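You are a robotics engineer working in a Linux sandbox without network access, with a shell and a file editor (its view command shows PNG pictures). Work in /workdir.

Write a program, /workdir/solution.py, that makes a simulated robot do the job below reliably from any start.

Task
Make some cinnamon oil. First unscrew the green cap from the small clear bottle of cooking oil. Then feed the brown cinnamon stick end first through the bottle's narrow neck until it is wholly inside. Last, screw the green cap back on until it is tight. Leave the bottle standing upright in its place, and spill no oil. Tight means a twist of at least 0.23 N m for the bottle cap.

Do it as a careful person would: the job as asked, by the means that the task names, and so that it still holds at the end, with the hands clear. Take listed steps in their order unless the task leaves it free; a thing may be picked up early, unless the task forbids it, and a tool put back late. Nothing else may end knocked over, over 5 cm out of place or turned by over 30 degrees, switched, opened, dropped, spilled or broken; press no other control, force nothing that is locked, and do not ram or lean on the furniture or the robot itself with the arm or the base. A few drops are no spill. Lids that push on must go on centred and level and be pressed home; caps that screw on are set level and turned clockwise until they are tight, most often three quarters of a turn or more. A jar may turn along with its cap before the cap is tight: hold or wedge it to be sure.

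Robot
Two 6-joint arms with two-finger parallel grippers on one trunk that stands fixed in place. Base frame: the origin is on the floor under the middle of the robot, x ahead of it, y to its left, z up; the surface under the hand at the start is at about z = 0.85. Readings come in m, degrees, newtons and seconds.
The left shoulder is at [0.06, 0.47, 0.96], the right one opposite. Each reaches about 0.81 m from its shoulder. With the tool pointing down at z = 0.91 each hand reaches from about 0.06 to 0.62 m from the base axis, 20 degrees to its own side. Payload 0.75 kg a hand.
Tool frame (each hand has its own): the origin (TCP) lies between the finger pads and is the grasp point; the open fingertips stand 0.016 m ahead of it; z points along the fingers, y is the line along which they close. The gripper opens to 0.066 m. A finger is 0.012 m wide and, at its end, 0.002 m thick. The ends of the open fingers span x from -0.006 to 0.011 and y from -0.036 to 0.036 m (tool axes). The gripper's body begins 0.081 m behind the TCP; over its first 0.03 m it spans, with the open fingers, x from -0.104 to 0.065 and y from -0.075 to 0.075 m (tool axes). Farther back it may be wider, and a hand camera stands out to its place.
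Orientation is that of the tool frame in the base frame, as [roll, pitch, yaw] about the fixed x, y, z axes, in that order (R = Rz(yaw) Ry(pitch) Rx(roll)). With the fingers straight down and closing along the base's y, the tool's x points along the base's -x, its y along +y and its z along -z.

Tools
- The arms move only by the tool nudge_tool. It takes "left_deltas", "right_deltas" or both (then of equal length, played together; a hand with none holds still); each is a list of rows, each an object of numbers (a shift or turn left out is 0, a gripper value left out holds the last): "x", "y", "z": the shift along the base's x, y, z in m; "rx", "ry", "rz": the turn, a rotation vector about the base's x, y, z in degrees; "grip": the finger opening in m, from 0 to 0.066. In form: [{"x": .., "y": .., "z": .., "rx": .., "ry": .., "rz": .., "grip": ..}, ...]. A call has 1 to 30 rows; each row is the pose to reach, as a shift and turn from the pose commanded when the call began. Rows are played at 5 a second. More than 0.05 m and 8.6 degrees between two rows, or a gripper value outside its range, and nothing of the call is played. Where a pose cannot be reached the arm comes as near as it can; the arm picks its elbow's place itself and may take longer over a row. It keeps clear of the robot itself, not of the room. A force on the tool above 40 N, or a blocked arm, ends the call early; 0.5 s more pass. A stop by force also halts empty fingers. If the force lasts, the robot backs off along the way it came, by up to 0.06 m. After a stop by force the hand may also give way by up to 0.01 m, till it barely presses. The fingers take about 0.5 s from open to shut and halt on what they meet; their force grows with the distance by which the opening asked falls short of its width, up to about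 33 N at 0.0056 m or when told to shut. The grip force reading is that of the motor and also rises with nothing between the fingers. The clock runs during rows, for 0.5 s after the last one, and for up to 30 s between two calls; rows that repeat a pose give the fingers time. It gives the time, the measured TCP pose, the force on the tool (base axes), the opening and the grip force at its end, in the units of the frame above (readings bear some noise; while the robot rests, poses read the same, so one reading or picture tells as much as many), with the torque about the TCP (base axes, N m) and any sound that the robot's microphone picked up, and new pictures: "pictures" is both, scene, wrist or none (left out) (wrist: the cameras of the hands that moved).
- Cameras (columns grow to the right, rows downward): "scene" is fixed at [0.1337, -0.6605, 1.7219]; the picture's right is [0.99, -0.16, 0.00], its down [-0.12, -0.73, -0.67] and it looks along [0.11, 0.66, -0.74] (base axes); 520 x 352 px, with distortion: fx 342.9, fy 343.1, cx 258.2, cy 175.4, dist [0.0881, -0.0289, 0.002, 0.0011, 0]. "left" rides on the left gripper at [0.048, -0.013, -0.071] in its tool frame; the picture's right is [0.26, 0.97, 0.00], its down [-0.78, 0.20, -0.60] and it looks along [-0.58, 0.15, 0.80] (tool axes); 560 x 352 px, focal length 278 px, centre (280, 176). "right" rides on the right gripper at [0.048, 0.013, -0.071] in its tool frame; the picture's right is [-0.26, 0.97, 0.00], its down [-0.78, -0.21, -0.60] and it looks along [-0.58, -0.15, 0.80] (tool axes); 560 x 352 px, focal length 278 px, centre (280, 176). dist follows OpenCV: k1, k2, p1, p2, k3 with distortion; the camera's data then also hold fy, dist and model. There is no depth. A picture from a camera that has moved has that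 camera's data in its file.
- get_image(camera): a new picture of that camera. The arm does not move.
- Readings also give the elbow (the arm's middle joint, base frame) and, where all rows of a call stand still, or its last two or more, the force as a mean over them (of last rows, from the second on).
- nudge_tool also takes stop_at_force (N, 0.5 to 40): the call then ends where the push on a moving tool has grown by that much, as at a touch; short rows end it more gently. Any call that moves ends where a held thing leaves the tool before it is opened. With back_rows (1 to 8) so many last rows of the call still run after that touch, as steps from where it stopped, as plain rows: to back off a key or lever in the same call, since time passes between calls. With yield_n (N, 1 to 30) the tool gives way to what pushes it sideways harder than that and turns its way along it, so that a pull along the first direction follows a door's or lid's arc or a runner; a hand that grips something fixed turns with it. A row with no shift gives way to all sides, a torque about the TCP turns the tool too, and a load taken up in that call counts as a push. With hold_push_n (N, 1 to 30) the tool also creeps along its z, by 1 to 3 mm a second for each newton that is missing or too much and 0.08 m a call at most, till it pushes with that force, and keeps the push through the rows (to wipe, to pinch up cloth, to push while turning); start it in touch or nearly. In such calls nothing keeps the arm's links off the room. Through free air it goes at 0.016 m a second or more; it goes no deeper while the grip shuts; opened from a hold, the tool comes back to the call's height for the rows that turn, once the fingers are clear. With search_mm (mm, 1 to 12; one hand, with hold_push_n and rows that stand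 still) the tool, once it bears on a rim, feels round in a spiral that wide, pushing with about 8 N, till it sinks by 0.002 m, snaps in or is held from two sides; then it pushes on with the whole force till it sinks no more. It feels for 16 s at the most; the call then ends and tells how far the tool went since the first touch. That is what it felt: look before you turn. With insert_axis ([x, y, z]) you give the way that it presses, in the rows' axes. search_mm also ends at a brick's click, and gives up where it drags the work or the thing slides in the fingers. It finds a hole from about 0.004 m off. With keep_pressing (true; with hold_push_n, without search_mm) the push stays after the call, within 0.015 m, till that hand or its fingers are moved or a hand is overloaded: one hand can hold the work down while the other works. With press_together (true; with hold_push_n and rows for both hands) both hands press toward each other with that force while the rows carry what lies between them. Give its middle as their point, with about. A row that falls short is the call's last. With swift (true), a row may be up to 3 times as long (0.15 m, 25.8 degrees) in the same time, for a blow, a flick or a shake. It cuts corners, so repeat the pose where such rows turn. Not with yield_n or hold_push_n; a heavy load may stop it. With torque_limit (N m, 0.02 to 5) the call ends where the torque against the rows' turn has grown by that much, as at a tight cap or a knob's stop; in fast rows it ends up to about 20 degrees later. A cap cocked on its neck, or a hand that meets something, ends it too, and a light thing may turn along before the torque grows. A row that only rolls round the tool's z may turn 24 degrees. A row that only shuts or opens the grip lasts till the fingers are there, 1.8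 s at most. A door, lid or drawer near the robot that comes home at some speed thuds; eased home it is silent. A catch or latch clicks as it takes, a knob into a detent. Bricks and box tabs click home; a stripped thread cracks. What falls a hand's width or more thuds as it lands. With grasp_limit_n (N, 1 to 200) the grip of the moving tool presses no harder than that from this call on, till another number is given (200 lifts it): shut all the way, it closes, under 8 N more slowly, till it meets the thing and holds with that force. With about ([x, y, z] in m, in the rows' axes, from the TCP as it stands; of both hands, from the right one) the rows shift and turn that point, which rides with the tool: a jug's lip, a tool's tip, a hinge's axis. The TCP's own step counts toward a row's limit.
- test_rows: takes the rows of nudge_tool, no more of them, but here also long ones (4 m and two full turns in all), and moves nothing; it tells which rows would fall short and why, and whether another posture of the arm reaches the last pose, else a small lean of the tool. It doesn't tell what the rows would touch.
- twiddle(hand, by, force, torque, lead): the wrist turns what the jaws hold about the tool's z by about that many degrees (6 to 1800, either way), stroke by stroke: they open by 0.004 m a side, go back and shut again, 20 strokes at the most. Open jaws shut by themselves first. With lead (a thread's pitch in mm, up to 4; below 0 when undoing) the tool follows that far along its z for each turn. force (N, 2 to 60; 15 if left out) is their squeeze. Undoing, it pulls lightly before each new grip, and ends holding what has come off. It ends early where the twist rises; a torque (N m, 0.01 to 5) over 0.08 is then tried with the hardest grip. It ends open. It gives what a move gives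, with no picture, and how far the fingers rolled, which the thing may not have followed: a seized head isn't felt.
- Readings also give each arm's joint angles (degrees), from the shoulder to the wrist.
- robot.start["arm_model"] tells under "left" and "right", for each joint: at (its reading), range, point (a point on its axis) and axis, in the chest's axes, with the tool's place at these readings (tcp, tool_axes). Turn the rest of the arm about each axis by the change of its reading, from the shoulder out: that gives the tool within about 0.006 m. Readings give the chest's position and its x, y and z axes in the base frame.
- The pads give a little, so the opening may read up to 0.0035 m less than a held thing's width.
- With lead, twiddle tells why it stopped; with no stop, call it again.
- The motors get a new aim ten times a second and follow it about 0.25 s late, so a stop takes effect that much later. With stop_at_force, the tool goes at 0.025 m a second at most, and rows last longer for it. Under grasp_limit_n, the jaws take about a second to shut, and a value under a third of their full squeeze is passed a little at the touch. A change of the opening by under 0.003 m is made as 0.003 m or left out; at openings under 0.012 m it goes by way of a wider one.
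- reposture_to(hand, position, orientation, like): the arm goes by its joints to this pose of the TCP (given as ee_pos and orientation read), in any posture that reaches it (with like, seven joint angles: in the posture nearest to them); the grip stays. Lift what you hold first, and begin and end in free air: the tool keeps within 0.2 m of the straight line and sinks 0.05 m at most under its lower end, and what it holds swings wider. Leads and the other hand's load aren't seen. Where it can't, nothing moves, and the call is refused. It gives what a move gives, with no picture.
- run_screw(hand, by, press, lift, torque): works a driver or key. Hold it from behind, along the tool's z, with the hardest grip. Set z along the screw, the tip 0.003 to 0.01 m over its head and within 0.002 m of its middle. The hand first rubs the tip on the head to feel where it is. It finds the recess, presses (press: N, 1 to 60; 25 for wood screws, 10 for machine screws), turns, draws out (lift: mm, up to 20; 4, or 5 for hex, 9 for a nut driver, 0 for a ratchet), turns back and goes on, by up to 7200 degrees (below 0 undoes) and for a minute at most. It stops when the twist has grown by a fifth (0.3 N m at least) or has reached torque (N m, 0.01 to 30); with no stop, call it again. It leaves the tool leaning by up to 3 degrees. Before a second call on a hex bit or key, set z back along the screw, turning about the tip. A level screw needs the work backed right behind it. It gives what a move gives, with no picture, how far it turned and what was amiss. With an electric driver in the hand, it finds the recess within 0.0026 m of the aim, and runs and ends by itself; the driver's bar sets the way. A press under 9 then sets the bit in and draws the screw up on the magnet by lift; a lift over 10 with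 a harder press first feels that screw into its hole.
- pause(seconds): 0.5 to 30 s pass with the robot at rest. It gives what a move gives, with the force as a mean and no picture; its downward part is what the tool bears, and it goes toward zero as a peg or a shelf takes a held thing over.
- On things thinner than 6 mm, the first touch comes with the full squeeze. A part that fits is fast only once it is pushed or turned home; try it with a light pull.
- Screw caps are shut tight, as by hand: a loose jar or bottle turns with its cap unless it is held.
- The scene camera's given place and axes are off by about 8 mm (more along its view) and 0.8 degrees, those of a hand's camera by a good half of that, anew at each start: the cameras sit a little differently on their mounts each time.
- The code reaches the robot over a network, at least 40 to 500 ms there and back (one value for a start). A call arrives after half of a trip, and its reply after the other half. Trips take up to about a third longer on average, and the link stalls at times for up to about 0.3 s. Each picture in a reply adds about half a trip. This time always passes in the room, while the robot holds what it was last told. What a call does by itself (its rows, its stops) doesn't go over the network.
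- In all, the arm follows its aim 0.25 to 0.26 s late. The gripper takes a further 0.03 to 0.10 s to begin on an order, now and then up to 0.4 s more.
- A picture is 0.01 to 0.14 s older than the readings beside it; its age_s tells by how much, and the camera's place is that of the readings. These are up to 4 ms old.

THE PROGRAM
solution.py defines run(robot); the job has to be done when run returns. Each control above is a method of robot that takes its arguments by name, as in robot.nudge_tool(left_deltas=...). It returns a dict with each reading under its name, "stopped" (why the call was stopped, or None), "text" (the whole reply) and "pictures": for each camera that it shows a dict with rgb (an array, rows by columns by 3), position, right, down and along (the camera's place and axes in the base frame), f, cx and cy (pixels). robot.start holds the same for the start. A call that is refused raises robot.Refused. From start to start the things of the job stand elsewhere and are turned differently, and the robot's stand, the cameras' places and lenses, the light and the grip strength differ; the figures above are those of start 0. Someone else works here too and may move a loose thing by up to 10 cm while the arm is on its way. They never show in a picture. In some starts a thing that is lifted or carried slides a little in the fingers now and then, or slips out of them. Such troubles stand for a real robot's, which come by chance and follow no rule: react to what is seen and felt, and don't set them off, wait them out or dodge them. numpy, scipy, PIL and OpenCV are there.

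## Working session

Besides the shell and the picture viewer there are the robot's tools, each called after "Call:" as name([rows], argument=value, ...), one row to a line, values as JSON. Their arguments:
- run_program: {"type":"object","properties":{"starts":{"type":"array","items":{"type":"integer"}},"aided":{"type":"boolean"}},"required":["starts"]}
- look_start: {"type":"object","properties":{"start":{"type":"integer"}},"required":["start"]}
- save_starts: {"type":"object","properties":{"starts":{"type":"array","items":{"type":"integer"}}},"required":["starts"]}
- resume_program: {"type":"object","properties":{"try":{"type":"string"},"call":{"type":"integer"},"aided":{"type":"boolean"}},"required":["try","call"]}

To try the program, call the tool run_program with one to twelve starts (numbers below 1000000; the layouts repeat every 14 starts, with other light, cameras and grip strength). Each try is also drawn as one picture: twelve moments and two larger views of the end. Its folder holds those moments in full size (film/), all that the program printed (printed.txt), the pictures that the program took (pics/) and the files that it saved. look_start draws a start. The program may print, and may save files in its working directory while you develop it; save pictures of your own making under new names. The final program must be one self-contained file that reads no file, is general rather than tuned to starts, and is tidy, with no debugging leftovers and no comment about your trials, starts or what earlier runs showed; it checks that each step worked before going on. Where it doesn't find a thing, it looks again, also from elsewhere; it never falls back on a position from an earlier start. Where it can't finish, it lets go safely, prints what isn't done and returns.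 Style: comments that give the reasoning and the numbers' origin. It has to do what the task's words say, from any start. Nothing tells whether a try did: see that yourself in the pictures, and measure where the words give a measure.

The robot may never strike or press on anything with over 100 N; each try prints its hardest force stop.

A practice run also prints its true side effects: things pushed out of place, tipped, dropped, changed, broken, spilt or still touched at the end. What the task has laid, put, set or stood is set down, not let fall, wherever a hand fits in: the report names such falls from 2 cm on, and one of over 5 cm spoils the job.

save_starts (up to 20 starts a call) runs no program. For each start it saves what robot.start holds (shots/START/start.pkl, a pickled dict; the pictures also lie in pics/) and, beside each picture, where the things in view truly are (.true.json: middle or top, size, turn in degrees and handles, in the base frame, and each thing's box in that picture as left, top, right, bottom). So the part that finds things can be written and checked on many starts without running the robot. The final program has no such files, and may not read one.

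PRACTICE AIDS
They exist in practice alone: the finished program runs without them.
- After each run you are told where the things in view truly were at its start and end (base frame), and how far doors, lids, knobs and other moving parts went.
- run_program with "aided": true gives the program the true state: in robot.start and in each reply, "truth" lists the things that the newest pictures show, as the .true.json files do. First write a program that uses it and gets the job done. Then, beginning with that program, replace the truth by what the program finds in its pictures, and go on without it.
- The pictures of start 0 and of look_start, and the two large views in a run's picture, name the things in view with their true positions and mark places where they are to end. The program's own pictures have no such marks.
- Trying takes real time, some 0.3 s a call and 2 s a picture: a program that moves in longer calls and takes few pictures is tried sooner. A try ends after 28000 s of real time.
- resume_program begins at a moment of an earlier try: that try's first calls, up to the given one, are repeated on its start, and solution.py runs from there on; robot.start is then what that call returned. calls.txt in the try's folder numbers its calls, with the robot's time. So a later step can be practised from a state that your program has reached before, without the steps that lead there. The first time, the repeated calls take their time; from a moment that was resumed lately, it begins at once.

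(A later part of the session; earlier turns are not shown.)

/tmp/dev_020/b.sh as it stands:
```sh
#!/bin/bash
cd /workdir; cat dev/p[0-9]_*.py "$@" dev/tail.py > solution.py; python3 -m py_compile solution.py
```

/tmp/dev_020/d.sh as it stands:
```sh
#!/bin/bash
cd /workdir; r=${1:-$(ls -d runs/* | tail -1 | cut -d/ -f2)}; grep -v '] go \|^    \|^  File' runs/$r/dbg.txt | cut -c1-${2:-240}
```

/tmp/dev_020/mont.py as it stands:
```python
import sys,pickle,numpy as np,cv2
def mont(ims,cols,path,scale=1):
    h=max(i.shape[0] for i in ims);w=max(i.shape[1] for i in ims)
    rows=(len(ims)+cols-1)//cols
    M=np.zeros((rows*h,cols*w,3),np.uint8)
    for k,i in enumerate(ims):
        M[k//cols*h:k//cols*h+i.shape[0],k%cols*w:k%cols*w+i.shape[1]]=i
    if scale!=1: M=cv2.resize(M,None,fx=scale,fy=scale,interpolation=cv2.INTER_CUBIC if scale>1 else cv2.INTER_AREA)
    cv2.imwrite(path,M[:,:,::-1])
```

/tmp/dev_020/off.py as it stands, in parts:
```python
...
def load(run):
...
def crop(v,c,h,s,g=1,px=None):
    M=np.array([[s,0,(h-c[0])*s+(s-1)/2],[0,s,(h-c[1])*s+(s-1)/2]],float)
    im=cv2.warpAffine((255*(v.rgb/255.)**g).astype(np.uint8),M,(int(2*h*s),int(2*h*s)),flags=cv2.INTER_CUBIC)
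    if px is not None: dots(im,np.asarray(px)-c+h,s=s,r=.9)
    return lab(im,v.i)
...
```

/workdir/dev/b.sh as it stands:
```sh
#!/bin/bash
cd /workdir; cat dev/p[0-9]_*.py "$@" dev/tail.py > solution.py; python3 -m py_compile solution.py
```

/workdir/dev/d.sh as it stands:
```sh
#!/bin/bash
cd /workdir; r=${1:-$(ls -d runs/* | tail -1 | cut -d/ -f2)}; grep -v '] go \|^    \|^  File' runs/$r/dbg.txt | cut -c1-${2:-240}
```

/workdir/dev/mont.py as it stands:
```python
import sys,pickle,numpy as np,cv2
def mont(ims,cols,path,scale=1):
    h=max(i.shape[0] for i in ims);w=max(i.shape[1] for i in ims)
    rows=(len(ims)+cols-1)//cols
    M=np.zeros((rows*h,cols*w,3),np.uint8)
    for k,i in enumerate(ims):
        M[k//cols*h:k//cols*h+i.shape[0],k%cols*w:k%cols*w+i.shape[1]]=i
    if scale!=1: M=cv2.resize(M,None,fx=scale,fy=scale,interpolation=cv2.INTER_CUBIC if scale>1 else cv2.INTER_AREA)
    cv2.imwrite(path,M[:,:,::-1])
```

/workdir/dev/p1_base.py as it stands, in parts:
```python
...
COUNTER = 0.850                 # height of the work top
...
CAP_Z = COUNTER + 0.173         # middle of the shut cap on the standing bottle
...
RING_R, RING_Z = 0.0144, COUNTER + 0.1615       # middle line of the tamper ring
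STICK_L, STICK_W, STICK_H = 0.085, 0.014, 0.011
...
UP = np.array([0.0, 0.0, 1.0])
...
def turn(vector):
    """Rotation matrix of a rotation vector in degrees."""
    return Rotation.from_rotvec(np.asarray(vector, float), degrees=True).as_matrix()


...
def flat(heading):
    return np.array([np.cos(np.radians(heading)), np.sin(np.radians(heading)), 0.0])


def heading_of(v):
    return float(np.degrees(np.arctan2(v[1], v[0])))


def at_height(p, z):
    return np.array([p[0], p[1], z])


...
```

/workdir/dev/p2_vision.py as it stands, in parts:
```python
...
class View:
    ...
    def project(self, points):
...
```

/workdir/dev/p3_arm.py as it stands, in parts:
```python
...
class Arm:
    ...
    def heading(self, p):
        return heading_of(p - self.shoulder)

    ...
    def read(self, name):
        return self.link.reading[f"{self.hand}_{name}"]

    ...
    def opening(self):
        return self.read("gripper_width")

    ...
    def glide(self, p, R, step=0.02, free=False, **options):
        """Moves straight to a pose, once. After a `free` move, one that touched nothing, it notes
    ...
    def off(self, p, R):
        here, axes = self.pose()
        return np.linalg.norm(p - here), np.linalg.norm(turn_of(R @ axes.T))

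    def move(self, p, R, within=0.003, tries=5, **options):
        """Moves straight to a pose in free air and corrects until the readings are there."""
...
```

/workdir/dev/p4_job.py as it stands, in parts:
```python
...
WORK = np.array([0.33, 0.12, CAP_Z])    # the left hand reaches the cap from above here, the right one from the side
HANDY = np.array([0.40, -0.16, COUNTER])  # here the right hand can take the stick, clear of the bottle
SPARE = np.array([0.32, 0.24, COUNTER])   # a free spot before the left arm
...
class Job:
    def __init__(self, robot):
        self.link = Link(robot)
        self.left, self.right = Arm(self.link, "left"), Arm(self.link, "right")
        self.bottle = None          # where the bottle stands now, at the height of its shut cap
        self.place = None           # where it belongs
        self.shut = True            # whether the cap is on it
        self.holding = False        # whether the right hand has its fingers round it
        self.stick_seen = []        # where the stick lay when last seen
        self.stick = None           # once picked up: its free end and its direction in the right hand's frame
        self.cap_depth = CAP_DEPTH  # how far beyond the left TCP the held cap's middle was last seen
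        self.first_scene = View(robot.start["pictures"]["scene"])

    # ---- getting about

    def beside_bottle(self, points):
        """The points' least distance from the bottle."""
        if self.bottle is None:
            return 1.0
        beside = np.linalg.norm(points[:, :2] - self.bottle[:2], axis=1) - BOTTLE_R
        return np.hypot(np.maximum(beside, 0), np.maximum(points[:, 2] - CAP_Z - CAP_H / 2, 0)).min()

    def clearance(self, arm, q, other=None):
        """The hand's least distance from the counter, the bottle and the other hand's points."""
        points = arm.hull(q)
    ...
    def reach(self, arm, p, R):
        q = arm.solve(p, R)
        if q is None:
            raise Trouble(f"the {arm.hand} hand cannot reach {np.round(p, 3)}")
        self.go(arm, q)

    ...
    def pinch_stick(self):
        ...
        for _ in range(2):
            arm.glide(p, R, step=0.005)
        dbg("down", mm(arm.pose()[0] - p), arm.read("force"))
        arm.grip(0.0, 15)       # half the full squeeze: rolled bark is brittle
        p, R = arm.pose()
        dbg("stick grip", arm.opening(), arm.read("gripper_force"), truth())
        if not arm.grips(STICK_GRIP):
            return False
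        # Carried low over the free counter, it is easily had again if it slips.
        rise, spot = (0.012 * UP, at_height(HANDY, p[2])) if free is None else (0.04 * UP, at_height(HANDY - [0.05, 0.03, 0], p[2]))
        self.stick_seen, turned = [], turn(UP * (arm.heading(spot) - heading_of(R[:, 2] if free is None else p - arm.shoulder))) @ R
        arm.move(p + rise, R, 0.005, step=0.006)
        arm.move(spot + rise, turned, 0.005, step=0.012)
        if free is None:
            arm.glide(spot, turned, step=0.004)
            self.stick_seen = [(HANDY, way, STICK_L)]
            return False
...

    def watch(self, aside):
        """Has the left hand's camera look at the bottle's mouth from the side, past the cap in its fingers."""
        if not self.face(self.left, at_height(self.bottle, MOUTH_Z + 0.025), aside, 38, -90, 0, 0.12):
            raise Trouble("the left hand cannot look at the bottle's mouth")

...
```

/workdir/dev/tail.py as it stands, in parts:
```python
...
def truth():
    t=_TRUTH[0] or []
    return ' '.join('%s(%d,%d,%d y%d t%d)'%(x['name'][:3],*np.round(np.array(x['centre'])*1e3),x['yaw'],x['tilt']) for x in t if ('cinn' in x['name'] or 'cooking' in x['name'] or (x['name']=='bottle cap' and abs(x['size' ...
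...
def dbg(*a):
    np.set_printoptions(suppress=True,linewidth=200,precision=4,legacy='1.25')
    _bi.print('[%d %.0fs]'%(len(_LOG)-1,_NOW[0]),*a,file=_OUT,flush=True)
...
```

```bash
cd /workdir; python3 - <<'E'
p='dev/p4_job.py'; s=open(p).read()
old=s[s.index("        # Carried low over the free counter"):s.index("    def watch(self")]
new='''        self.stick_seen = []
        if free is not None:
            self.stick = R.T @ (middle + STICK_L / 2 * free - p), R.T @ free
            arm.load = self.stick[0] - np.outer([0, 0.03], self.stick[1])
        # It goes by way of the free middle of the counter, where it is easily had again if it slips.
        arm.move(p + 0.04 * UP, R, 0.005, step=0.008)
        p, R = at_height(HANDY, p[2]), turn(UP * (arm.heading(HANDY) + 90 - heading_of(R[:, 1]))) @ R
        self.reach(arm, p + 0.04 * UP, R)
        dbg("stick up", arm.opening(), free, truth())
        if free is None:
            arm.move(p + 0.008 * UP, R, step=0.008)
            arm.glide(p, R, step=0.004)
            self.stick_seen = [(HANDY, way, STICK_L)]
        return free is not None

'''
s=s.replace(old,new).replace("HANDY = np.array([0.40, -0.16, COUNTER])","HANDY = np.array([0.37, -0.15, COUNTER])")
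open(p,'w').write(s)
E
cat > dev/sum.py <<'E'
import sys,glob,re
for d in sorted(glob.glob(f'/workdir/runs/{sys.argv[1]}_*'),key=lambda d:int(d.split('start')[-1])):
    t=open(d+'/dbg.txt').read(); out=[d.split('/')[-1]]
    z=[float(m.split()[2]) for m in re.findall(r'held cap \[([^]]*)\]',t)]
    out+=['capz %.0f n%d'%(max(z),len(z))] if z else []
    st=[float(m) for m in re.findall(r'stage (\S+)',t)]
    out+=['slides %d minlike %.2f maxbad %.2f'%(sum(x<.4 for x in st),min([x for x in st if x>=.4]+[1]),max([x for x in st if x<.4]+[0]))]
    tl=[int(m) for m in re.findall(r'coo\([^)]* t(\d+)\)',t)]
    out+=['tilt %d'%max(tl)] if tl else []
    out+=['set '+','.join(re.findall(r'set down.*coo\(-?\d+,-?\d+,(\d+)',t))]
    out+=['tried %d'%len(re.findall('tried',t))]
    out+=['in '+m for m in re.findall(r'inside (\S+ \S+)',t)]
    out+=['T'+m[0].split(',')[-1]+' '+m[1] for m in re.findall(r'tight \[([^]]*)\] (\d+)',t)]
    out+=re.findall(r'(?:TROUBLE|SOUND|Trouble:|Error:)(.{0,60})',t)
    print(*out)
E
dev/b.sh
```

```text
(no output)
```

Call:
run_program(starts=[23,26,27,29,30,31,32,33,34,35,36,37], aided=true)

```text
start 23: the program ran to its end; ended at 478 s after 230 calls; force stops 0; side effects: none; picture: runs/024_start23/film.png
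truly, at the start (base frame, m): cooking oil bottle middle [0.268, -0.03, 0.939], turned -31.0 degrees; cinnamon stick middle [0.455, -0.054, 0.856], turned 5.0 degrees; saucepan lid middle [0.5, 0.667, 0.965], turned 90.0 degrees; teaspoon middle [0.54, -0.59, 0.857], turned 90.0 degrees; saucepan middle [0.5, 0.75, 0.899], turned 90.0 degrees; dahlia middle [0.66, 0.338, 0.952], turned -1.0 degrees; bud vase middle [0.633, 0.35, 0.917], turned 0.0 degrees
truly, at the end (base frame, m): cooking oil bottle middle [0.268, -0.03, 0.939], turned -32.0 degrees; saucepan lid middle [0.5, 0.667, 0.965], turned 90.0 degrees; teaspoon middle [0.54, -0.59, 0.857], turned 90.0 degrees; saucepan middle [0.5, 0.75, 0.899], turned 90.0 degrees; dahlia middle [0.66, 0.338, 0.952], turned -1.0 degrees; bud vase middle [0.633, 0.35, 0.917], turned 0.0 degrees
Done: the stick is in the oil, the cap is tight and the bottle stands in its place.

start 26: the program ran to its end; ended at 527 s after 340 calls; force stops 0; side effects: none; picture: runs/024_start26/film.png
truly, at the start (base frame, m): cooking oil bottle middle [0.524, 0.078, 0.939], turned -79.0 degrees; cinnamon stick middle [0.35, -0.227, 0.856], turned 55.0 degrees; saucepan lid middle [0.5, 0.717, 0.965], turned 90.0 degrees; teaspoon middle [0.54, -0.54, 0.857], turned 90.0 degrees; dahlia middle [0.66, 0.388, 0.952], turned -1.0 degrees; saucepan middle [0.5, 0.8, 0.899], turned 90.0 degrees; bud vase middle [0.633, 0.4, 0.917], turned 0.0 degrees
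truly, at the end (base frame, m): cooking oil bottle middle [0.525, 0.078, 0.939], turned -79.0 degrees; saucepan lid middle [0.5, 0.717, 0.965], turned 90.0 degrees; teaspoon middle [0.54, -0.54, 0.857], turned 90.0 degrees; dahlia middle [0.66, 0.388, 0.952], turned -1.0 degrees; saucepan middle [0.5, 0.8, 0.899], turned 90.0 degrees; bud vase middle [0.633, 0.4, 0.917], turned 0.0 degrees
Setback in putting the cinnamon stick in: the cinnamon stick is not seen wholly inside the bottle.
Setback in putting the cinnamon stick in: the cinnamon stick was not found.
Setback in putting the cinnamon stick in: the cinnamon stick was not found.
Setback in putting the cinnamon stick in: the cinnamon stick was not found.
Setback in screwing the cap on tight: the open neck is not seen under the cap.
Setback in screwing the cap on tight: the open neck is not seen under the cap.
Setback in screwing the cap on tight: the open neck is not seen under the cap.
Done: the stick is in the oil, the cap is tight and the bottle stands in its place.

start 27: the program ran to its end; ended at 387 s after 227 calls; force stops 0; side effects: none; picture: runs/024_start27/film.png
truly, at the start (base frame, m): cooking oil bottle middle [0.444, 0.06, 0.939], turned 152.0 degrees; cinnamon stick middle [0.418, -0.16, 0.856], turned 31.0 degrees; saucepan lid middle [0.5, 0.717, 0.965], turned 90.0 degrees; teaspoon middle [0.54, -0.54, 0.857], turned 90.0 degrees; dahlia middle [0.66, 0.388, 0.952], turned -1.0 degrees; saucepan middle [0.5, 0.8, 0.899], turned 90.0 degrees; bud vase middle [0.633, 0.4, 0.917], turned 0.0 degrees
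truly, at the end (base frame, m): cooking oil bottle middle [0.443, 0.059, 0.939], turned 150.0 degrees; saucepan lid middle [0.5, 0.717, 0.965], turned 90.0 degrees; teaspoon middle [0.54, -0.54, 0.857], turned 90.0 degrees; dahlia middle [0.66, 0.388, 0.952], turned -1.0 degrees; saucepan middle [0.5, 0.8, 0.899], turned 90.0 degrees; bud vase middle [0.633, 0.4, 0.917], turned 0.0 degrees
Done: the stick is in the oil, the cap is tight and the bottle stands in its place.

start 29: the program ran to its end; ended at 396 s after 238 calls; force stops 0; side effects: none; picture: runs/024_start29/film.png
truly, at the start (base frame, m): cooking oil bottle middle [0.497, 0.099, 0.939], turned 145.0 degrees; cinnamon stick middle [0.477, -0.046, 0.856], turned 45.0 degrees; saucepan lid middle [0.5, 0.617, 0.965], turned 90.0 degrees; saucepan middle [0.5, 0.7, 0.899], turned 90.0 degrees; teaspoon middle [0.54, -0.64, 0.857], turned 90.0 degrees; bottle cap middle [0.497, 0.099, 1.023], turned 145.0 degrees; dahlia middle [0.66, 0.288, 0.952], turned -1.0 degrees
truly, at the end (base frame, m): cooking oil bottle middle [0.496, 0.099, 0.939], turned 146.0 degrees; saucepan lid middle [0.5, 0.617, 0.965], turned 90.0 degrees; saucepan middle [0.5, 0.7, 0.899], turned 90.0 degrees; teaspoon middle [0.54, -0.64, 0.857], turned 90.0 degrees; bottle cap middle [0.496, 0.099, 1.023], turned -149.0 degrees
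Setback in screwing the cap on tight: the open neck is not seen under the cap.
Done: the stick is in the oil, the cap is tight and the bottle stands in its place.

start 30: the program ran to its end; ended at 528 s after 289 calls; force stops 0; side effects: none; picture: runs/024_start30/film.png
truly, at the start (base frame, m): cooking oil bottle middle [0.498, -0.001, 0.939], turned -175.0 degrees; cinnamon stick middle [0.454, -0.162, 0.856], turned 49.0 degrees; saucepan lid middle [0.55, 0.717, 0.965], turned 90.0 degrees; teaspoon middle [0.59, -0.54, 0.857], turned 90.0 degrees
truly, at the end (base frame, m): cooking oil bottle middle [0.5, -0.001, 0.939], turned -169.0 degrees; teaspoon middle [0.59, -0.54, 0.857], turned 90.0 degrees
Setback in putting the cinnamon stick in: stopped (right hand): the held thing left the tool; the commanded pose is now the measured one.
Setback in screwing the cap on tight: the open neck is not seen under the cap.
Done: the stick is in the oil, the cap is tight and the bottle stands in its place.

start 31: the program ran to its end; ended at 373 s after 207 calls; force stops 0; side effects: none; picture: runs/024_start31/film.png
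truly, at the start (base frame, m): cooking oil bottle middle [0.397, 0.108, 0.939], turned 91.0 degrees; cinnamon stick middle [0.398, -0.294, 0.856], turned 40.0 degrees; saucepan lid middle [0.5, 0.617, 0.965], turned 90.0 degrees; saucepan middle [0.5, 0.7, 0.899], turned 90.0 degrees; bottle cap middle [0.397, 0.108, 1.023], turned 91.0 degrees; teaspoon middle [0.54, -0.64, 0.857], turned 90.0 degrees
truly, at the end (base frame, m): cooking oil bottle middle [0.401, 0.111, 0.939], turned 91.0 degrees; saucepan lid middle [0.5, 0.617, 0.965], turned 90.0 degrees; saucepan middle [0.5, 0.7, 0.899], turned 90.0 degrees; bottle cap middle [0.401, 0.111, 1.023], turned 139.0 degrees; teaspoon middle [0.54, -0.64, 0.857], turned 90.0 degrees
Done: the stick is in the oil, the cap is tight and the bottle stands in its place.

start 32: the program ran to its end; ended at 353 s after 171 calls; force stops 0; side effects: none; picture: runs/024_start32/film.png
truly, at the start (base frame, m): cooking oil bottle middle [0.336, 0.114, 0.939], turned 50.0 degrees; cinnamon stick middle [0.466, -0.178, 0.856], turned 178.0 degrees; bottle cap middle [0.336, 0.114, 1.023], turned 50.0 degrees; bottle cap middle [0.56, 0.08, 0.961], turned 0.0 degrees; teaspoon middle [0.59, -0.64, 0.857], turned 90.0 degrees
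truly, at the end (base frame, m): cooking oil bottle middle [0.335, 0.11, 0.939], turned 50.0 degrees; bottle cap middle [0.335, 0.11, 1.023], turned 116.0 degrees; bottle cap middle [0.56, 0.08, 0.961], turned 0.0 degrees; teaspoon middle [0.59, -0.64, 0.857], turned 90.0 degrees
Done: the stick is in the oil, the cap is tight and the bottle stands in its place.

start 33: the program ran to its end; ended at 386 s after 205 calls; force stops 0; side effects: none; picture: runs/024_start33/film.png
truly, at the start (base frame, m): cooking oil bottle middle [0.412, 0.045, 0.939], turned 116.0 degrees; cinnamon stick middle [0.524, -0.243, 0.856], turned 115.0 degrees; saucepan lid middle [0.55, 0.517, 0.965], turned 90.0 degrees; saucepan middle [0.55, 0.6, 0.899], turned 90.0 degrees
truly, at the end (base frame, m): cooking oil bottle middle [0.412, 0.045, 0.939], turned 115.0 degrees; saucepan lid middle [0.55, 0.517, 0.965], turned 90.0 degrees; saucepan middle [0.55, 0.6, 0.899], turned 90.0 degrees
Done: the stick is in the oil, the cap is tight and the bottle stands in its place.

start 34: the program ran to its end; ended at 441 s after 201 calls; force stops 0; side effects: none; picture: runs/024_start34/film.png
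truly, at the start (base frame, m): cooking oil bottle middle [0.309, 0.001, 0.939], turned 167.0 degrees; cinnamon stick middle [0.397, -0.06, 0.856], turned 0.0 degrees; saucepan lid middle [0.5, 0.717, 0.965], turned 90.0 degrees; teaspoon middle [0.54, -0.54, 0.857], turned 90.0 degrees; bottle cap middle [0.517, 0.18, 0.961], turned 0.0 degrees; dahlia middle [0.66, 0.388, 0.952], turned -1.0 degrees; bud vase middle [0.633, 0.4, 0.917], turned 0.0 degrees; saucepan middle [0.5, 0.8, 0.899], turned 90.0 degrees; chilli sauce bottle middle [0.517, 0.18, 0.908], turned 0.0 degrees
truly, at the end (base frame, m): cooking oil bottle middle [0.31, 0.002, 0.939], turned 163.0 degrees; teaspoon middle [0.54, -0.54, 0.857], turned 90.0 degrees; bottle cap middle [0.517, 0.18, 0.961], turned 0.0 degrees; saucepan middle [0.5, 0.8, 0.899], turned 90.0 degrees; chilli sauce bottle middle [0.517, 0.18, 0.908], turned 0.0 degrees
Done: the stick is in the oil, the cap is tight and the bottle stands in its place.

start 35: the program ran to its end; ended at 403 s after 245 calls; force stops 0; side effects: none; picture: runs/024_start35/film.png
truly, at the start (base frame, m): cooking oil bottle middle [0.37, -0.008, 0.939], turned -98.0 degrees; cinnamon stick middle [0.464, -0.282, 0.856], turned -11.0 degrees; bottle cap middle [0.37, -0.008, 1.023], turned -98.0 degrees; saucepan lid middle [0.5, 0.667, 0.965], turned 90.0 degrees; saucepan middle [0.5, 0.75, 0.899], turned 90.0 degrees; dahlia middle [0.66, 0.338, 0.952], turned -1.0 degrees; bud vase middle [0.633, 0.35, 0.917], turned 0.0 degrees
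truly, at the end (base frame, m): cooking oil bottle middle [0.369, -0.007, 0.939], turned -98.0 degrees; cinnamon stick middle [0.377, -0.122, 0.856], turned 48.0 degrees; saucepan lid middle [0.5, 0.667, 0.965], turned 90.0 degrees; bottle cap middle [0.312, 0.247, 0.858], turned 87.0 degrees; saucepan middle [0.5, 0.75, 0.899], turned 90.0 degrees
Setback in putting the cinnamon stick in: stopped (right hand): the held thing left the tool; the commanded pose is now the measured one.
Setback in putting the cinnamon stick in: the robot refused reposture_to: it found no way there; nothing moved.
Setback in putting the cinnamon stick in: the robot refused reposture_to: it found no way there; nothing moved.
Setback in putting the cinnamon stick in: the robot refused reposture_to: it found no way there; nothing moved.
Setback in putting the cinnamon stick in: the robot refused reposture_to: it found no way there; nothing moved.
Not done: putting the cinnamon stick in, screwing the cap on tight, standing the bottle in its place.

start 36: the program ran to its end; ended at 606 s after 307 calls; force stops 0; side effects: none; picture: runs/024_start36/film.png
truly, at the start (base frame, m): cooking oil bottle middle [0.423, 0.092, 0.939], turned -46.0 degrees; cinnamon stick middle [0.326, -0.064, 0.856], turned 37.0 degrees; saucepan lid middle [0.5, 0.667, 0.965], turned 90.0 degrees; teaspoon middle [0.54, -0.59, 0.857], turned 90.0 degrees; saucepan middle [0.5, 0.75, 0.899], turned 90.0 degrees; bottle cap middle [0.423, 0.092, 1.023], turned -46.0 degrees; dahlia middle [0.66, 0.338, 0.952], turned -1.0 degrees; bud vase middle [0.633, 0.35, 0.917], turned 0.0 degrees
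truly, at the end (base frame, m): cooking oil bottle middle [0.424, 0.096, 0.939], turned -52.0 degrees; saucepan lid middle [0.5, 0.667, 0.965], turned 90.0 degrees; teaspoon middle [0.54, -0.59, 0.857], turned 90.0 degrees; saucepan middle [0.5, 0.75, 0.899], turned 90.0 degrees; bottle cap middle [0.424, 0.096, 1.023], turned 1.0 degrees; dahlia middle [0.66, 0.338, 0.952], turned -1.0 degrees; bud vase middle [0.633, 0.35, 0.917], turned 0.0 degrees
Done: the stick is in the oil, the cap is tight and the bottle stands in its place.

start 37: the program ran to its end; ended at 384 s after 226 calls; force stops 0; side effects: none; picture: runs/024_start37/film.png
truly, at the start (base frame, m): cooking oil bottle middle [0.268, -0.03, 0.939], turned -31.0 degrees; cinnamon stick middle [0.455, -0.054, 0.856], turned 5.0 degrees; saucepan lid middle [0.5, 0.667, 0.965], turned 90.0 degrees; teaspoon middle [0.54, -0.59, 0.857], turned 90.0 degrees; saucepan middle [0.5, 0.75, 0.899], turned 90.0 degrees; dahlia middle [0.66, 0.338, 0.952], turned -1.0 degrees; bud vase middle [0.633, 0.35, 0.917], turned 0.0 degrees
truly, at the end (base frame, m): cooking oil bottle middle [0.269, -0.029, 0.939], turned -33.0 degrees; teaspoon middle [0.54, -0.59, 0.857], turned 90.0 degrees; saucepan middle [0.5, 0.75, 0.899], turned 90.0 degrees
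Done: the stick is in the oil, the cap is tight and the bottle stands in its place.
```

```bash
cd /workdir; python3 dev/sum.py 024
```

```text
024_start23 capz 6 n12 slides 0 minlike 0.91 maxbad 0.00 tilt 1 set 939,940 tried 1 in 0.31 0.0 T 0.84 273
024_start26 capz 7 n20 slides 0 minlike 0.84 maxbad 0.00 tilt 1 set 939,939 tried 4 in 0.45 0.22 in the bottle in 0.48 0.42 in 0.48 0.23 in 0.44 0.18 in 0.31 0.01 T 0.77 273  the cinnamon stick is not seen wholly inside the bottle coo  the cinnamon stick was not found coo(330,121,939 y-62 t0) c  the cinnamon stick was not found coo(330,121,939 y-62 t0) c  the cinnamon stick was not found coo(330,121,939 y-62 t0) c  the open neck is not seen under the cap coo(330,121,939 y-6  the open neck is not seen under the cap coo(330,121,939 y-6  the open neck is not seen under the cap coo(330,121,939 y-6
024_start27 capz 5 n13 slides 0 minlike 0.75 maxbad 0.00 tilt 1 set 939,939 tried 3 in 0.34 0.0 T 0.67 273
024_start29 capz 5 n11 slides 0 minlike 0.75 maxbad 0.00 tilt 1 set 939,939 tried 1 in 0.41 0.0 T 0.57 274  the open neck is not seen under the cap coo(344,118,939 y15
024_start30 capz 8 n7 slides 2 minlike 0.83 maxbad 0.12 tilt 3 set 940,940,939,939 tried 1 in 0.0 0.0 in 0.17 0.0 T 0.79 273  stopped (right hand): the held thing left the tool; the com  the open neck is not seen under the cap coo(326,122,939 y-1
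024_start31 capz 6 n7 slides 0 minlike 0.67 maxbad 0.00 tilt 1 set 939,939 tried 2 in 0.29 0.0 T 0.76 287
024_start32 capz 7 n8 slides 0 minlike 1.00 maxbad 0.00 tilt 0 set  tried 2 in 0.18 0.0 T 0.64 274
024_start33 capz 6 n5 slides 0 minlike 0.75 maxbad 0.00 tilt 1 set 939,939 tried 1 in 0.35 0.0 T 0.63 273
024_start34 capz 7 n5 slides 0 minlike 0.84 maxbad 0.00 tilt 1 set 939,939 tried 1 in 0.43 0.0 T 0.87 273
024_start35 slides 0 minlike 0.75 maxbad 0.00 tilt 1 set 944,939 tried 0 in 0.0 0.0 in 0.0 0.0 in 0.0 0.0 in 0.0 0.0  stopped (right hand): the held thing left the tool; the com  the robot refused reposture_to: it found no way there; noth  the robot refused reposture_to: it found no way there; noth  the robot refused reposture_to: it found no way there; noth  the robot refused reposture_to: it found no way there; noth
024_start36 capz 7 n6 slides 4 minlike 0.79 maxbad 0.24 tilt 5 set 939,940,940,939,939 tried 1 in 0.36 0.01 T 0.31 289
024_start37 capz 6 n8 slides 0 minlike 0.85 maxbad 0.00 tilt 1 set 939,939 tried 2 in 0.41 0.0 T 0.83 273
```

```bash
cd /workdir; grep -v 'go fine\|] ring' runs/024_start35/dbg.txt | sed -n '/put_stick_in/,$p' | cut -c1-200 | head -50; grep 'set down' -B12 runs/024_start35/dbg.txt | head -14 | cut -c1-200; echo; dev/d.sh 024_start36 220 | grep 'tight\|set down\|stage 0.[0-3]'; dev/d.sh 024_start26 200 | grep 'inside\|dropped'; dev/d.sh 024_start26 160 | sed -n '/= screw_on/,/seated/p' | grep -v 'held cap'
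```

```text
[160 131s] ===== put_stick_in call 76
[173 141s] before bottle [ 330.2  122.2 1012. ] moved 0.5 coo(318,130,939 y-88 t0) cin(464,-282,856 y-11 t0) bot(300,219,1124 y155 t52)
[173 141s] go left [ 23. -26. 117.  49.  61.  23.] 1 room 0.027
[175 142s] stick guess [ 484.1 -271.4  855.5]
[175 142s] go right [ 25.  -4. 105.   4.  64.  -0.] 2 room 0.025
[180 147s] stick [(array([ 0.4653, -0.2929,  0.8555]), array([ 0.9778, -0.2097, -0.    ]), 0.08420544376289235)]
[180 147s] go right [ 30.  11. 104.  -4.  58.  45.] 1 room 0.027
[184 149s] stick close [(array([ 1.1,  0.2, -0. ]), 1.0, 85.5)] [ 0.9778 -0.2097 -0.    ] coo(318,130,939 y-88 t0) cin(464,-282,856 y-11 t0) bot(300,219,1126 y155 t52)
[189 152s] stick close [(array([-0.8,  0.4,  0. ]), 1.0, 83.1)] [ 0.9778 -0.2097 -0.    ] coo(318,130,939 y-88 t0) cin(464,-282,856 y-11 t0) bot(300,219,1126 y155 t52)
[193 156s] down [-0.7 -1.1 -0. ] [-0.6, -1.2, 0.4]
[195 159s] stick grip 0.0132 13.4 coo(318,130,939 y-88 t0) cin(464,-282,856 y-11 t0) bot(300,219,1126 y154 t52)
[197 162s] go right [46. 16. 99.  4. 55. -0.] 1 room 0.027
[198 164s] STOPPED reposture_to stopped (right hand): the held thing left the tool; the commanded pose is now the measured one
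[198 164s] TROUBLE stopped (right hand): the held thing left the tool; the commanded pose is now the measured one coo(318,130,939 y-88 t0) cin(389,-132,856 y25 t180) bot(300,219,1126 y154 t52)
[200 165s] go right [ 65.  29. 112.   4. -46.  -0.] 2 room 0.025
[205 170s] before bottle [ 331.1  122.2 1012.2] moved 0.9 coo(318,130,939 y-88 t0) cin(389,-132,856 y25 t180) bot(300,219,1127 y154 t52)
[205 170s] inside 0.0 0.0
[205 170s] go left [ 23. -26. 117.  49.  61.  23.] 1 room 0.027
[207 171s] stick guess [ 410.5 -122.5  855.5]
[207 171s] go right [ 45.   1. 100.   4.  64.  -0.] 2 room 0.024
[212 175s] stick [(array([ 0.3933, -0.1418,  0.8555]), array([ 0.9164,  0.4003, -0.    ]), 0.0852947792775901)]
[212 175s] go right [ 48.  13. 100.  -1.  57.  27.] 1 room 0.027
[216 177s] stick close [(array([-0.7,  0. , -0. ]), 1.0, 85.8)] [ 0.9164  0.4003 -0.    ] coo(318,130,939 y-88 t0) cin(389,-132,856 y25 t180) bot(300,219,1123 y154 t52)
[221 180s] stick close [(array([-1.8, -0.8,  0. ]), 1.0, 83.9)] [ 0.9164  0.4003 -0.    ] coo(318,130,939 y-88 t0) cin(389,-132,856 y25 t180) bot(300,219,1123 y155 t52)
[225 184s] down [-0.2  1.8 -0.3] [0.8, 2.7, -0.6]
[227 188s] stick grip 0.0132 13.7 coo(318,130,939 y-88 t0) cin(389,-130,856 y25 t179) bot(300,219,1122 y155 t52)
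[229 190s] go right [46. 16. 99.  4. 55. -0.] 1 room 0.027
[230 191s] stick up 0.0132 [ 0.9164  0.4003 -0.    ] coo(318,130,939 y-88 t0) cin(382,-121,892 y47 t179) bot(300,219,1122 y155 t52)
[230 191s] ===== feed_stick call 114
[230 191s] go right [ 46.  16.  86. -89. -48. -98.] 1 room 0.027
[230 191s] split
[231 194s] split
[231 194s] TROUBLE the robot refused reposture_to: it found no way there; nothing moved coo(318,130,939 y-88 t0) cin(472,8,1056 y127 t91) bot(300,219,1122 y155 t52)
[231 194s] go right [46. 16. 90.  4. 69. -0.] 1 room 0.027
[240 206s] go right [ 65.  29. 112.   4. -46.  -0.] 2 room 0.025
[245 211s] before bottle [ 331.3  122.4 1012.4] moved 0.3 coo(318,130,939 y-88 t0) cin(380,-120,856 y47 t123) bot(301,219,1121 y155 t52)
[245 211s] inside 0.0 0.0
[245 211s] go left [ 23. -26. 117.  49.  61.  23.] 1 room 0.027
[247 212s] stick guess [ 399.8 -112.3  855.5]
[247 212s] go right [ 46.   1. 100.   4.  64.  -0.] 2 room 0.025
[252 216s] stick [(array([ 0.3852, -0.1302,  0.8555]), array([0.7039, 0.7103, 0.    ]), 0.08707880006987415)]
[252 216s] go right [ 46.  13. 101.   3.  56.   1.] 1 room 0.027
[256 218s] stick close [] [0.7039 0.7103 0.    ] coo(318,130,939 y-88 t0) cin(357,-35,856 y48 t123) bot(300,220,1126 y155 t52)
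[261 222s] stick guess [379.3 -25.5 855.5]
[261 222s] go right [54. 11. 87.  4. 67. -0.] 1 room 0.027
[265 224s] stick [(array([ 0.3648, -0.0445,  0.8555]), array([0.6843, 0.7292, 0.    ]), 0.08808659667338192)]
[265 224s] go right [56. 22. 86.  2. 61.  9.] 1 room 0.027
[269 226s] stick close [(array([ 0.4, -0.3, -0. ]), 1.0, 89.8)] [0.6843 0.7292 0.    ] coo(318,130,939 y-88 t0) cin(357,-35,856 y48 t123) bot(300,221,1127 y155 t52)
[274 228s] stick close [(array([0.7, 0.4, 0. ]), 1.0, 90.7)] [0.6843 0.7292 0.    ] coo(318,130,939 y-88 t0) cin(357,-35,856 y48 t123) bot(300,221,1128 y155 t52)
[278 232s] down [ 0.4 -0.6  0.1] [-5.7, -8.9, -2.8]
[53 39s] stage 0.83 [378.  -17.5 950.9] coo(369,-7,955 y-98 t0) cin(464,-282,856 y-11 t0) bot(370,-7,1040 y-98 t0)
[55 42s] go fine right [-2.4  1.7 -2.6] 0.4 [ 2.8  2.9 -5.2 -0.3  2.2  0.2] [ 0.23  0.33 -0.04 -0.24 -0.14  0.12]
[58 42s] stage 0.77 [364.4  18.4 947.6] coo(355,28,952 y-95 t0) cin(464,-282,856 y-11 t0) bot(355,28,1036 y-95 t0)
[60 45s] go fine right [-0.1 -1.  -1.7] 0.4 [ 2.5  2.6 -5.7  0.3  3.  -0.2] [-0.05 -0.05  0.19 -0.04  0.25 -0.13]
[63 45s] stage 0.79 [354.2  50.2 948.4] coo(344,60,952 y-92 t1) cin(464,-282,856 y-11 t0) bot(344,61,1036 y-92 t1)
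[65 48s] go fine right [ 1.1  1.8 -0.9] 0.1 [ 2.6  3.2 -6.5  0.1  3.   0.1] [-0.07  0.37 -0.57 -0.25  0.26  0.19]
[68 48s] stage 0.81 [343.5  87.2 948.9] coo(333,97,952 y-90 t0) cin(464,-282,856 y-11 t0) bot(333,97,1037 y-90 t0)
[70 51s] go fine right [-1.3 -0.  -3.3] 0.2 [ 2.4  3.2 -6.5  0.3  3.2 -0.2] [ 0.17  0.27  0.15  0.39 -0.25 -0.2 ]
[73 51s] stage 0.79 [328.7 120.  947.3] coo(317,129,951 y-87 t0) cin(464,-282,856 y-11 t0) bot(317,129,1035 y-87 t0)
[75 53s] go fine right [ 1.6 -0.6  1.7] 0.3 [ 0.   0.5  0.  -0.  -0.5  0. ] [-0.07 -0.18 -0.02  0.44  0.14 -0.29]
[77 55s] go fine right [ 0.6 -0.2  3. ] 0.4 [ 0.1  0.7  0.  -0.4 -0.7  0.3] [ 0.04 -0.28  0.    0.54  0.05 -0.22]
[79 57s] go fine right [ 0.3 -0.5  5.1] 0.6 [-0.   0.8 -0.  -0.5 -0.6  0.2] [ 0.08 -0.5   0.14  0.62 -0.14 -0.42]
[79 57s] set down [329.  119.5 940.4] 0.0507 coo(317,129,944 y-88 t0) cin(464,-282,856 y-11 t0) bot(317,128,1028 y-88 t0)
--

[85 80s] stage 0.06 [430.9  88.  946.1] coo(422,90,939 y-48 t1) cin(326,-64,856 y37 t0) bot(421,89,1024 y-48 t1)
[89 85s] set down [431.   88.6 946. ] 0.0494 coo(422,91,939 y-48 t1) cin(326,-64,856 y37 t0) bot(422,90,1024 y-48 t1)
[162 151s] stage 0.13 [362.9 108.4 950.9] coo(354,109,951 y-43 t5) cin(326,-64,856 y37 t0) bot(351,103,1035 y-43 t5)
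[172 162s] set down [363.8 110.7 939.2] 0.0515 coo(355,112,940 y-43 t3) cin(326,-64,856 y37 t0) bot(353,108,1024 y-43 t3)
[195 182s] stage 0.06 [364.6 113.8 948.4] coo(355,116,940 y-42 t2) cin(326,-64,856 y37 t0) bot(354,114,1024 y-42 t2)
[199 186s] set down [364.1 114.  948.1] 0.0499 coo(355,116,940 y-42 t2) cin(326,-64,856 y37 t0) bot(353,114,1024 y-42 t2)
[235 217s] stage 0.24 [331.2 119.5 949.7] coo(324,124,949 y-40 t1) cin(326,-64,856 y37 t0) bot(323,122,1034 y-40 t1)
[243 225s] set down [330.6 120.4 939.4] 0.0517 coo(323,125,939 y-40 t1) cin(326,-64,856 y37 t0) bot(322,123,1024 y-40 t1)
[569 531s] tight [0.05, 0.03, 0.23, 0.27, 0.37, 0.46, 0.5, 0.48, 0.31] 289 0.07 0.0299 coo(324,124,939 y-43 t1) cin(325,123,895 y88 t113) bot(324,126,1024 y10 t1)
[630 587s] set down [430.9  89.4 935.8] 0.0515 coo(423,95,939 y-52 t1) cin(423,95,895 y74 t115) bot(422,95,1024 y1 t1)
[257 219s] dropped coo(330,121,939 y-62 t0) cin(329,126,943 y128 t106) bot(311,215,1123 y178 t51)
[262 223s] inside 0.45 0.22
[262 223s] TROUBLE the cinnamon stick is not seen wholly inside the bottle coo(330,121,939 y-62 t0) cin(329,126,943 y128 t106) bot(311,215,1123 y178 t51)
[267 226s] inside 0.48 0.42
[312 253s] inside 0.48 0.23
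[361 284s] inside 0.44 0.18
[412 316s] inside 0.31 0.01
[412 316s] ===== screw_on call 211
[415 317s] ring [0.3323 0.1239 1.0114] 0.94
[415 317s] before bottle [ 332.3  123.9 1011.4] moved 0.2 coo(330,121,939 y-62 t0) cin(329,126,943 y128 t106) bot(311,214,1129 y178 t52)
[419 321s] ring [0.33   0.121  1.0115] 0.87
[419 321s] gap [ 1.   2.7 45.4] coo(330,121,939 y-62 t0) cin(329,126,943 y128 t106) bot(331,124,1082 y-87 t0)
[424 325s] ring [0.3302 0.1211 1.0115] 0.55
[424 325s] gap [ 0.6 -1.3  8.3] coo(330,121,939 y-62 t0) cin(329,126,943 y128 t106) bot(331,120,1045 y-87 t1)
[429 327s] ring [0.3302 0.1213 1.0115] 0.51
[429 327s] gap [-0.4 -0.5  4.4] coo(330,121,939 y-62 t0) cin(329,126,943 y128 t106) bot(330,121,1041 y-87 t0)
[434 331s] tried [ 0.4  0.9 -0.5] 4.230462666803826 coo(330,121,939 y-62 t0) cin(329,126,943 y127 t106) bot(329,123,1036 y-87 t6)
[439 334s] ring [0.3301 0.1213 1.0115] 0.5
[441 336s] TROUBLE the open neck is not seen under the cap coo(330,121,939 y-62 t0) cin(329,126,943 y127 t106) bot(329,122,1081 y-87 t1)
[446 338s] ring [0.3318 0.1236 1.0109] 0.95
[446 338s] before bottle [ 331.8  123.6 1010.9] moved 2.7 coo(330,121,939 y-62 t0) cin(329,126,943 y127 t106) bot(329,122,1082 y-87 t1)
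[450 340s] ring [0.3298 0.121  1.0115] 0.88
[450 340s] gap [ 1.1  2.3 45.7] coo(330,121,939 y-62 t0) cin(329,126,943 y127 t106) bot(331,123,1082 y-87 t1)
[455 344s] ring [0.3299 0.1211 1.0115] 0.43
[457 346s] TROUBLE the open neck is not seen under the cap coo(330,121,939 y-62 t0) cin(329,126,943 y127 t106) bot(329,122,1082 y-87 t1)
[460 347s] ring [0.3316 0.1234 1.0107] 0.93
[460 347s] before bottle [ 331.6  123.4 1010.7] moved 3.1 coo(330,121,939 y-62 t0) cin(329,126,943 y127 t106) bot(329,122,1082 y-87 t1)
[464 348s] ring [0.3298 0.1208 1.0115] 0.86
[464 348s] gap [ 2.8  1.1 43.8] coo(330,121,939 y-62 t0) cin(329,126,943 y127 t106) bot(332,122,1080 y-87 t0)
[469 352s] ring [0.3298 0.1213 1.0115] 0.58
[469 352s] gap [ 0.9 -0.9  9. ] coo(330,121,939 y-62 t0) cin(329,126,943 y127 t106) bot(331,120,1045 y-87 t1)
[474 354s] ring [0.3304 0.1212 1.0115] 0.47
[476 357s] TROUBLE the open neck is not seen under the cap coo(330,121,939 y-62 t0) cin(329,126,943 y127 t106) bot(329,121,1082 y-87 t1)
[481 359s] ring [0.3317 0.1236 1.0108] 0.93
[481 359s] before bottle [ 331.7  123.6 1010.8] moved 3.0 coo(330,121,939 y-62 t0) cin(329,126,943 y127 t106) bot(329,121,1083 y-87 t1)
[485 361s] ring [0.3298 0.121  1.0115] 0.87
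[485 361s] gap [ 1.7  1.  45.9] coo(330,121,939 y-62 t0) cin(329,126,943 y127 t106) bot(331,122,1082 y-87 t1)
[490 364s] ring [0.3299 0.121  1.0115] 0.66
[490 364s] gap [ 0.1 -1.   8.3] coo(330,121,939 y-62 t0) cin(329,126,943 y127 t106) bot(330,120,1045 y-87 t1)
[495 367s] ring [0.33   0.1213 1.0115] 0.58
[495 367s] gap [-0.6  0.2  4.6] coo(330,121,939 y-62 t0) cin(329,126,943 y127 t106) bot(329,122,1041 y-87 t0)
[500 370s] tried [ 0.6 -1.7 -2.2] 1.9611551557900564 coo(330,121,939 y-62 t0) cin(329,126,943 y126 t107) bot(331,120,1034 y-87 t1)
[505 374s] ring [0.3301 0.1212 1.0115] 0.55
[505 374s] gap [ 0.5 -0.9  7.5] coo(330,121,939 y-62 t0) cin(329,126,942 y123 t107) bot(331,121,1044 y-87 t0)
[510 376s] ring [0.3303 0.1209 1.0115] 0.55
[510 376s] gap [-0.3 -0.5  3.4] coo(330,121,939 y-62 t0) cin(329,126,942 y123 t107) bot(330,121,1040 y-87 t1)
[515 379s] tried [-0.4 -0.3 -1.6] 4.503298040279856 coo(330,121,939 y-62 t0) cin(329,126,942 y123 t107) bot(330,121,1035 y-87 t1)
[520 382s] ring [0.3298 0.1213 1.0115] 0.73
[520 382s] gap [-0.5 -0.1  8.5] coo(330,121,939 y-62 t0) cin(329,126,942 y123 t107) bot(329,122,1045 y-87 t1)
[525 385s] ring [0.3303 0.1213 1.0115] 0.55
[525 385s] gap [ 0.1 -0.1  5.1] coo(330,121,939 y-62 t0) cin(329,126,942 y123 t107) bot(330,121,1042 y-87 t0)
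[530 388s] tried [-1.  0. -5.] 6.035807136157313 coo(330,121,939 y-62 t0) cin(329,126,942 y123 t107) bot(330,122,1031 y-87 t1)
[532 391s] seated [-0.2  0.8 -9.8] coo(330,122,939 y-62 t1) cin(330,120,896 y108 t109) bot(331,122,1027 y-87 t1)
```

```bash
cd /workdir; cat > dev/t9.py <<'E'
exec(open('/workdir/dev/off.py').read().split("if __name__")[0])
L,V=load('024_start26'); ims=[]
b=np.array([.3323,.1239,CAP_Z])
for k in (260,265,310,410):
    v=V[max(i for i in V if i<=k+2 and V[i].name=='right')]
    sideways = np.linspace(-0.016, 0.016, 17)[:, None, None] * flat(heading_of(b - v.origin) + 90)
    px=np.vstack([v.project(at_height(b, RING_Z) + sideways + np.linspace(*h, 10)[:, None] * UP).reshape(-1,2) for h in ((-0.036, -0.024), (0.004, 0.02))])
    ims.append(crop(v,v.project(at_height(b,RING_Z-0.015)),70,2.3,px=px if k==265 else None))
for k in (417,422,453,472):
    v=V[max(i for i in V if i<=k+1 and V[i].name=='left')]
    phi=np.linspace(0,6.28,40); r=np.array([.330,.1212,RING_Z])+RING_R*np.c_[np.cos(phi),np.sin(phi),0*phi]
    ims.append(crop(v,v.project(r).mean(0),80,2.0125,px=v.project(r)[::2]))
mont(ims,4,'/workdir/dev/m.png',1)
E
python3 dev/t9.py
```

```text
(no output)
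```

View /workdir/dev/m.png

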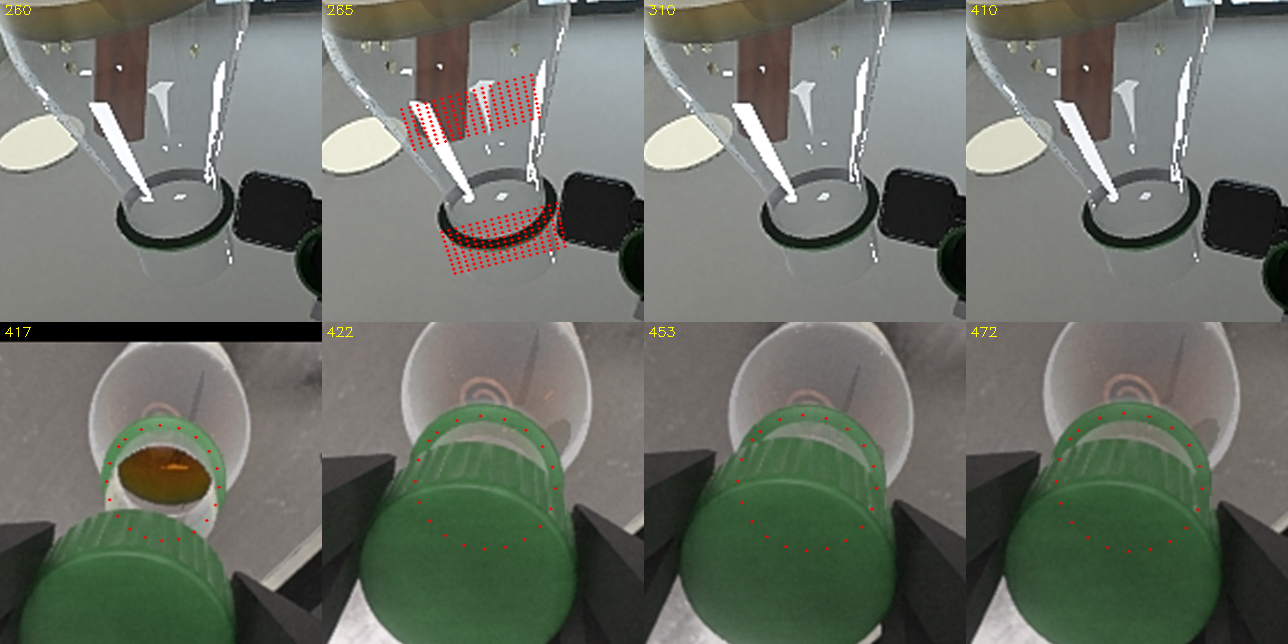

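```bash
cd /workdir; cat > dev/t9.py <<'E'
exec(open('/workdir/dev/off.py').read().split("if __name__")[0])
L,V=load('024_start35')
for i in range(229,234):
    n,k,r=L[i]
    if n!='keep': print(i,n,np.round(k.get('like',0),1),np.round(k.get('position',0),3),r.get('right_joint angles'),r.get('right_ee_pos'))
print(L[0][2]['arm_model']['right']['range'])
E
python3 dev/t9.py; sed -n 112,122p runs/024_start35/calls.txt; for d in runs/02[34]_*; do echo $d $(grep -A3 '= feed_stick' $d/dbg.txt | grep 'go right\|split' | cut -d']' -f2- | cut -c1-46 | tr '\n' ' ') splits $(grep -c split $d/dbg.txt); done; grep -h -B1 split runs/02[34]_*/dbg.txt | grep 'go ' | cut -d']' -f2 | cut -c1-40 | sort | uniq -c | sort -rn | head -30
```

```text
230 reposture_to [45.7 13.9  0.  99.3  3.8 54.6 -0.2] [ 0.365 -0.141  0.924] [45.9, 16.3, 0.0, 99.1, 3.7, 54.9, 0.2] [0.3626, -0.1422, 0.906]
231 reposture_to [ 46.3  13.9   0.   92.  -42.8   3.1 -48.9] [ 0.485 -0.035  1.093] [46.6, 16.4, 0.0, 91.9, -44.3, 3.9, -47.6] [0.4879, -0.0314, 1.0653]
232 reposture_to [45.7 14.2  0.  89.4  3.8 69.1  0.1] [ 0.364 -0.14   0.968] [46.0, 16.5, 0.0, 89.3, 3.5, 69.3, 0.0] [0.3637, -0.1399, 0.9507]
233 nudge_tool 0 0 [46.0, 20.5, 0.0, 97.0, 3.7, 57.3, 0.1] [0.3617, -0.1423, 0.8834]
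[[-175.0, 175.0], [-104.0, 70.0], [0.0, 0.0], [2.0, 178.0], [-175.0, 175.0], [-105.0, 126.0], [-175.0, 175.0]]
112 187.6 s nudge_tool
113 190.1 s nudge_tool
114 191.2 s reposture_to
115 193.7 s reposture_to
116 196.4 s reposture_to
117 199.6 s nudge_tool
118 201.7 s nudge_tool
119 203.5 s nudge_tool
120 206.3 s nudge_tool
121 209.2 s reposture_to
122 210.2 s reposture_to
runs/023_start12 go right [47. 16. 86. 87. 49. 80.] 1 room 0.0 go right [46. 17. 86. 87. 49. 80.] 1 room 0.0 splits 1
runs/023_start17 go right [46. 16. 86. 87. 47. 81.] 1 room 0.0 splits 0
runs/023_start18 go right [46. 15. 88. 88. 47. 79.] 1 room 0.0 splits 0
runs/023_start23 go right [46. 16. 87. 86. 47. 81.] 1 room 0.0 splits 0
runs/023_start25 go right [46. 16. 86. 89. 47. 83.] 1 room 0.0 splits 0
runs/023_start7 go right [ 46. 16. 86. -89. -48. -98.] 1 ro split go right [46. 16. 86. 90. 48. 83.] 1 room 0.0 splits 1
runs/024_start23 go right [47. 16. 87. 86. 47. 82.] 1 room 0.0 splits 0
runs/024_start26 go right [47. 17. 86. 87. 49. 80.] 1 room 0.0 splits 0
runs/024_start27 go right [47. 17. 86. 84. 46. 78.] 1 room 0.0 splits 0
runs/024_start29 go right [46. 16. 86. 86. 47. 82.] 1 room 0.0 splits 0
runs/024_start30 go right [46. 15. 87. 89. 48. 83.] 1 room 0.0 splits 0
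runs/024_start31 go right [46. 16. 86. 87. 47. 81.] 1 room 0.0 splits 0
runs/024_start32 go right [46. 15. 89. 88. 47. 78.] 1 room 0.0 splits 0
runs/024_start33 go right [46. 16. 86. 90. 47. 84.] 1 room 0.0 splits 0
runs/024_start34 go right [46. 16. 87. 85. 48. 80.] 1 room 0.0 splits 0
runs/024_start35 go right [ 46. 16. 86. -89. -48. -98.] 1 ro split split go right [ 46. 16. 87. -89. -48. -98.] 1 ro split split go right [ 47. 16. 87. -89. -48. -98.] 1 ro split split go right [ 47. 16. 87. -88. -48. -98.] 1 ro split split splits 8
runs/024_start36 go right [47. 17. 86. 88. 49. 84.] 1 room 0.0 splits 0
runs/024_start37 go right [47. 16. 86. 86. 47. 82.] 1 room 0.0 splits 0
      2  go right [ 46.  16.  86. -89. -48. -98.
      1  go right [ 47.  16.  87. -89. -48. -98.
      1  go right [ 47.  16.  87. -88. -48. -98.
      1  go right [ 46.  16.  87. -89. -48. -98.
      1  go left [ 24. -23. 115.  47.  60.  23.
```

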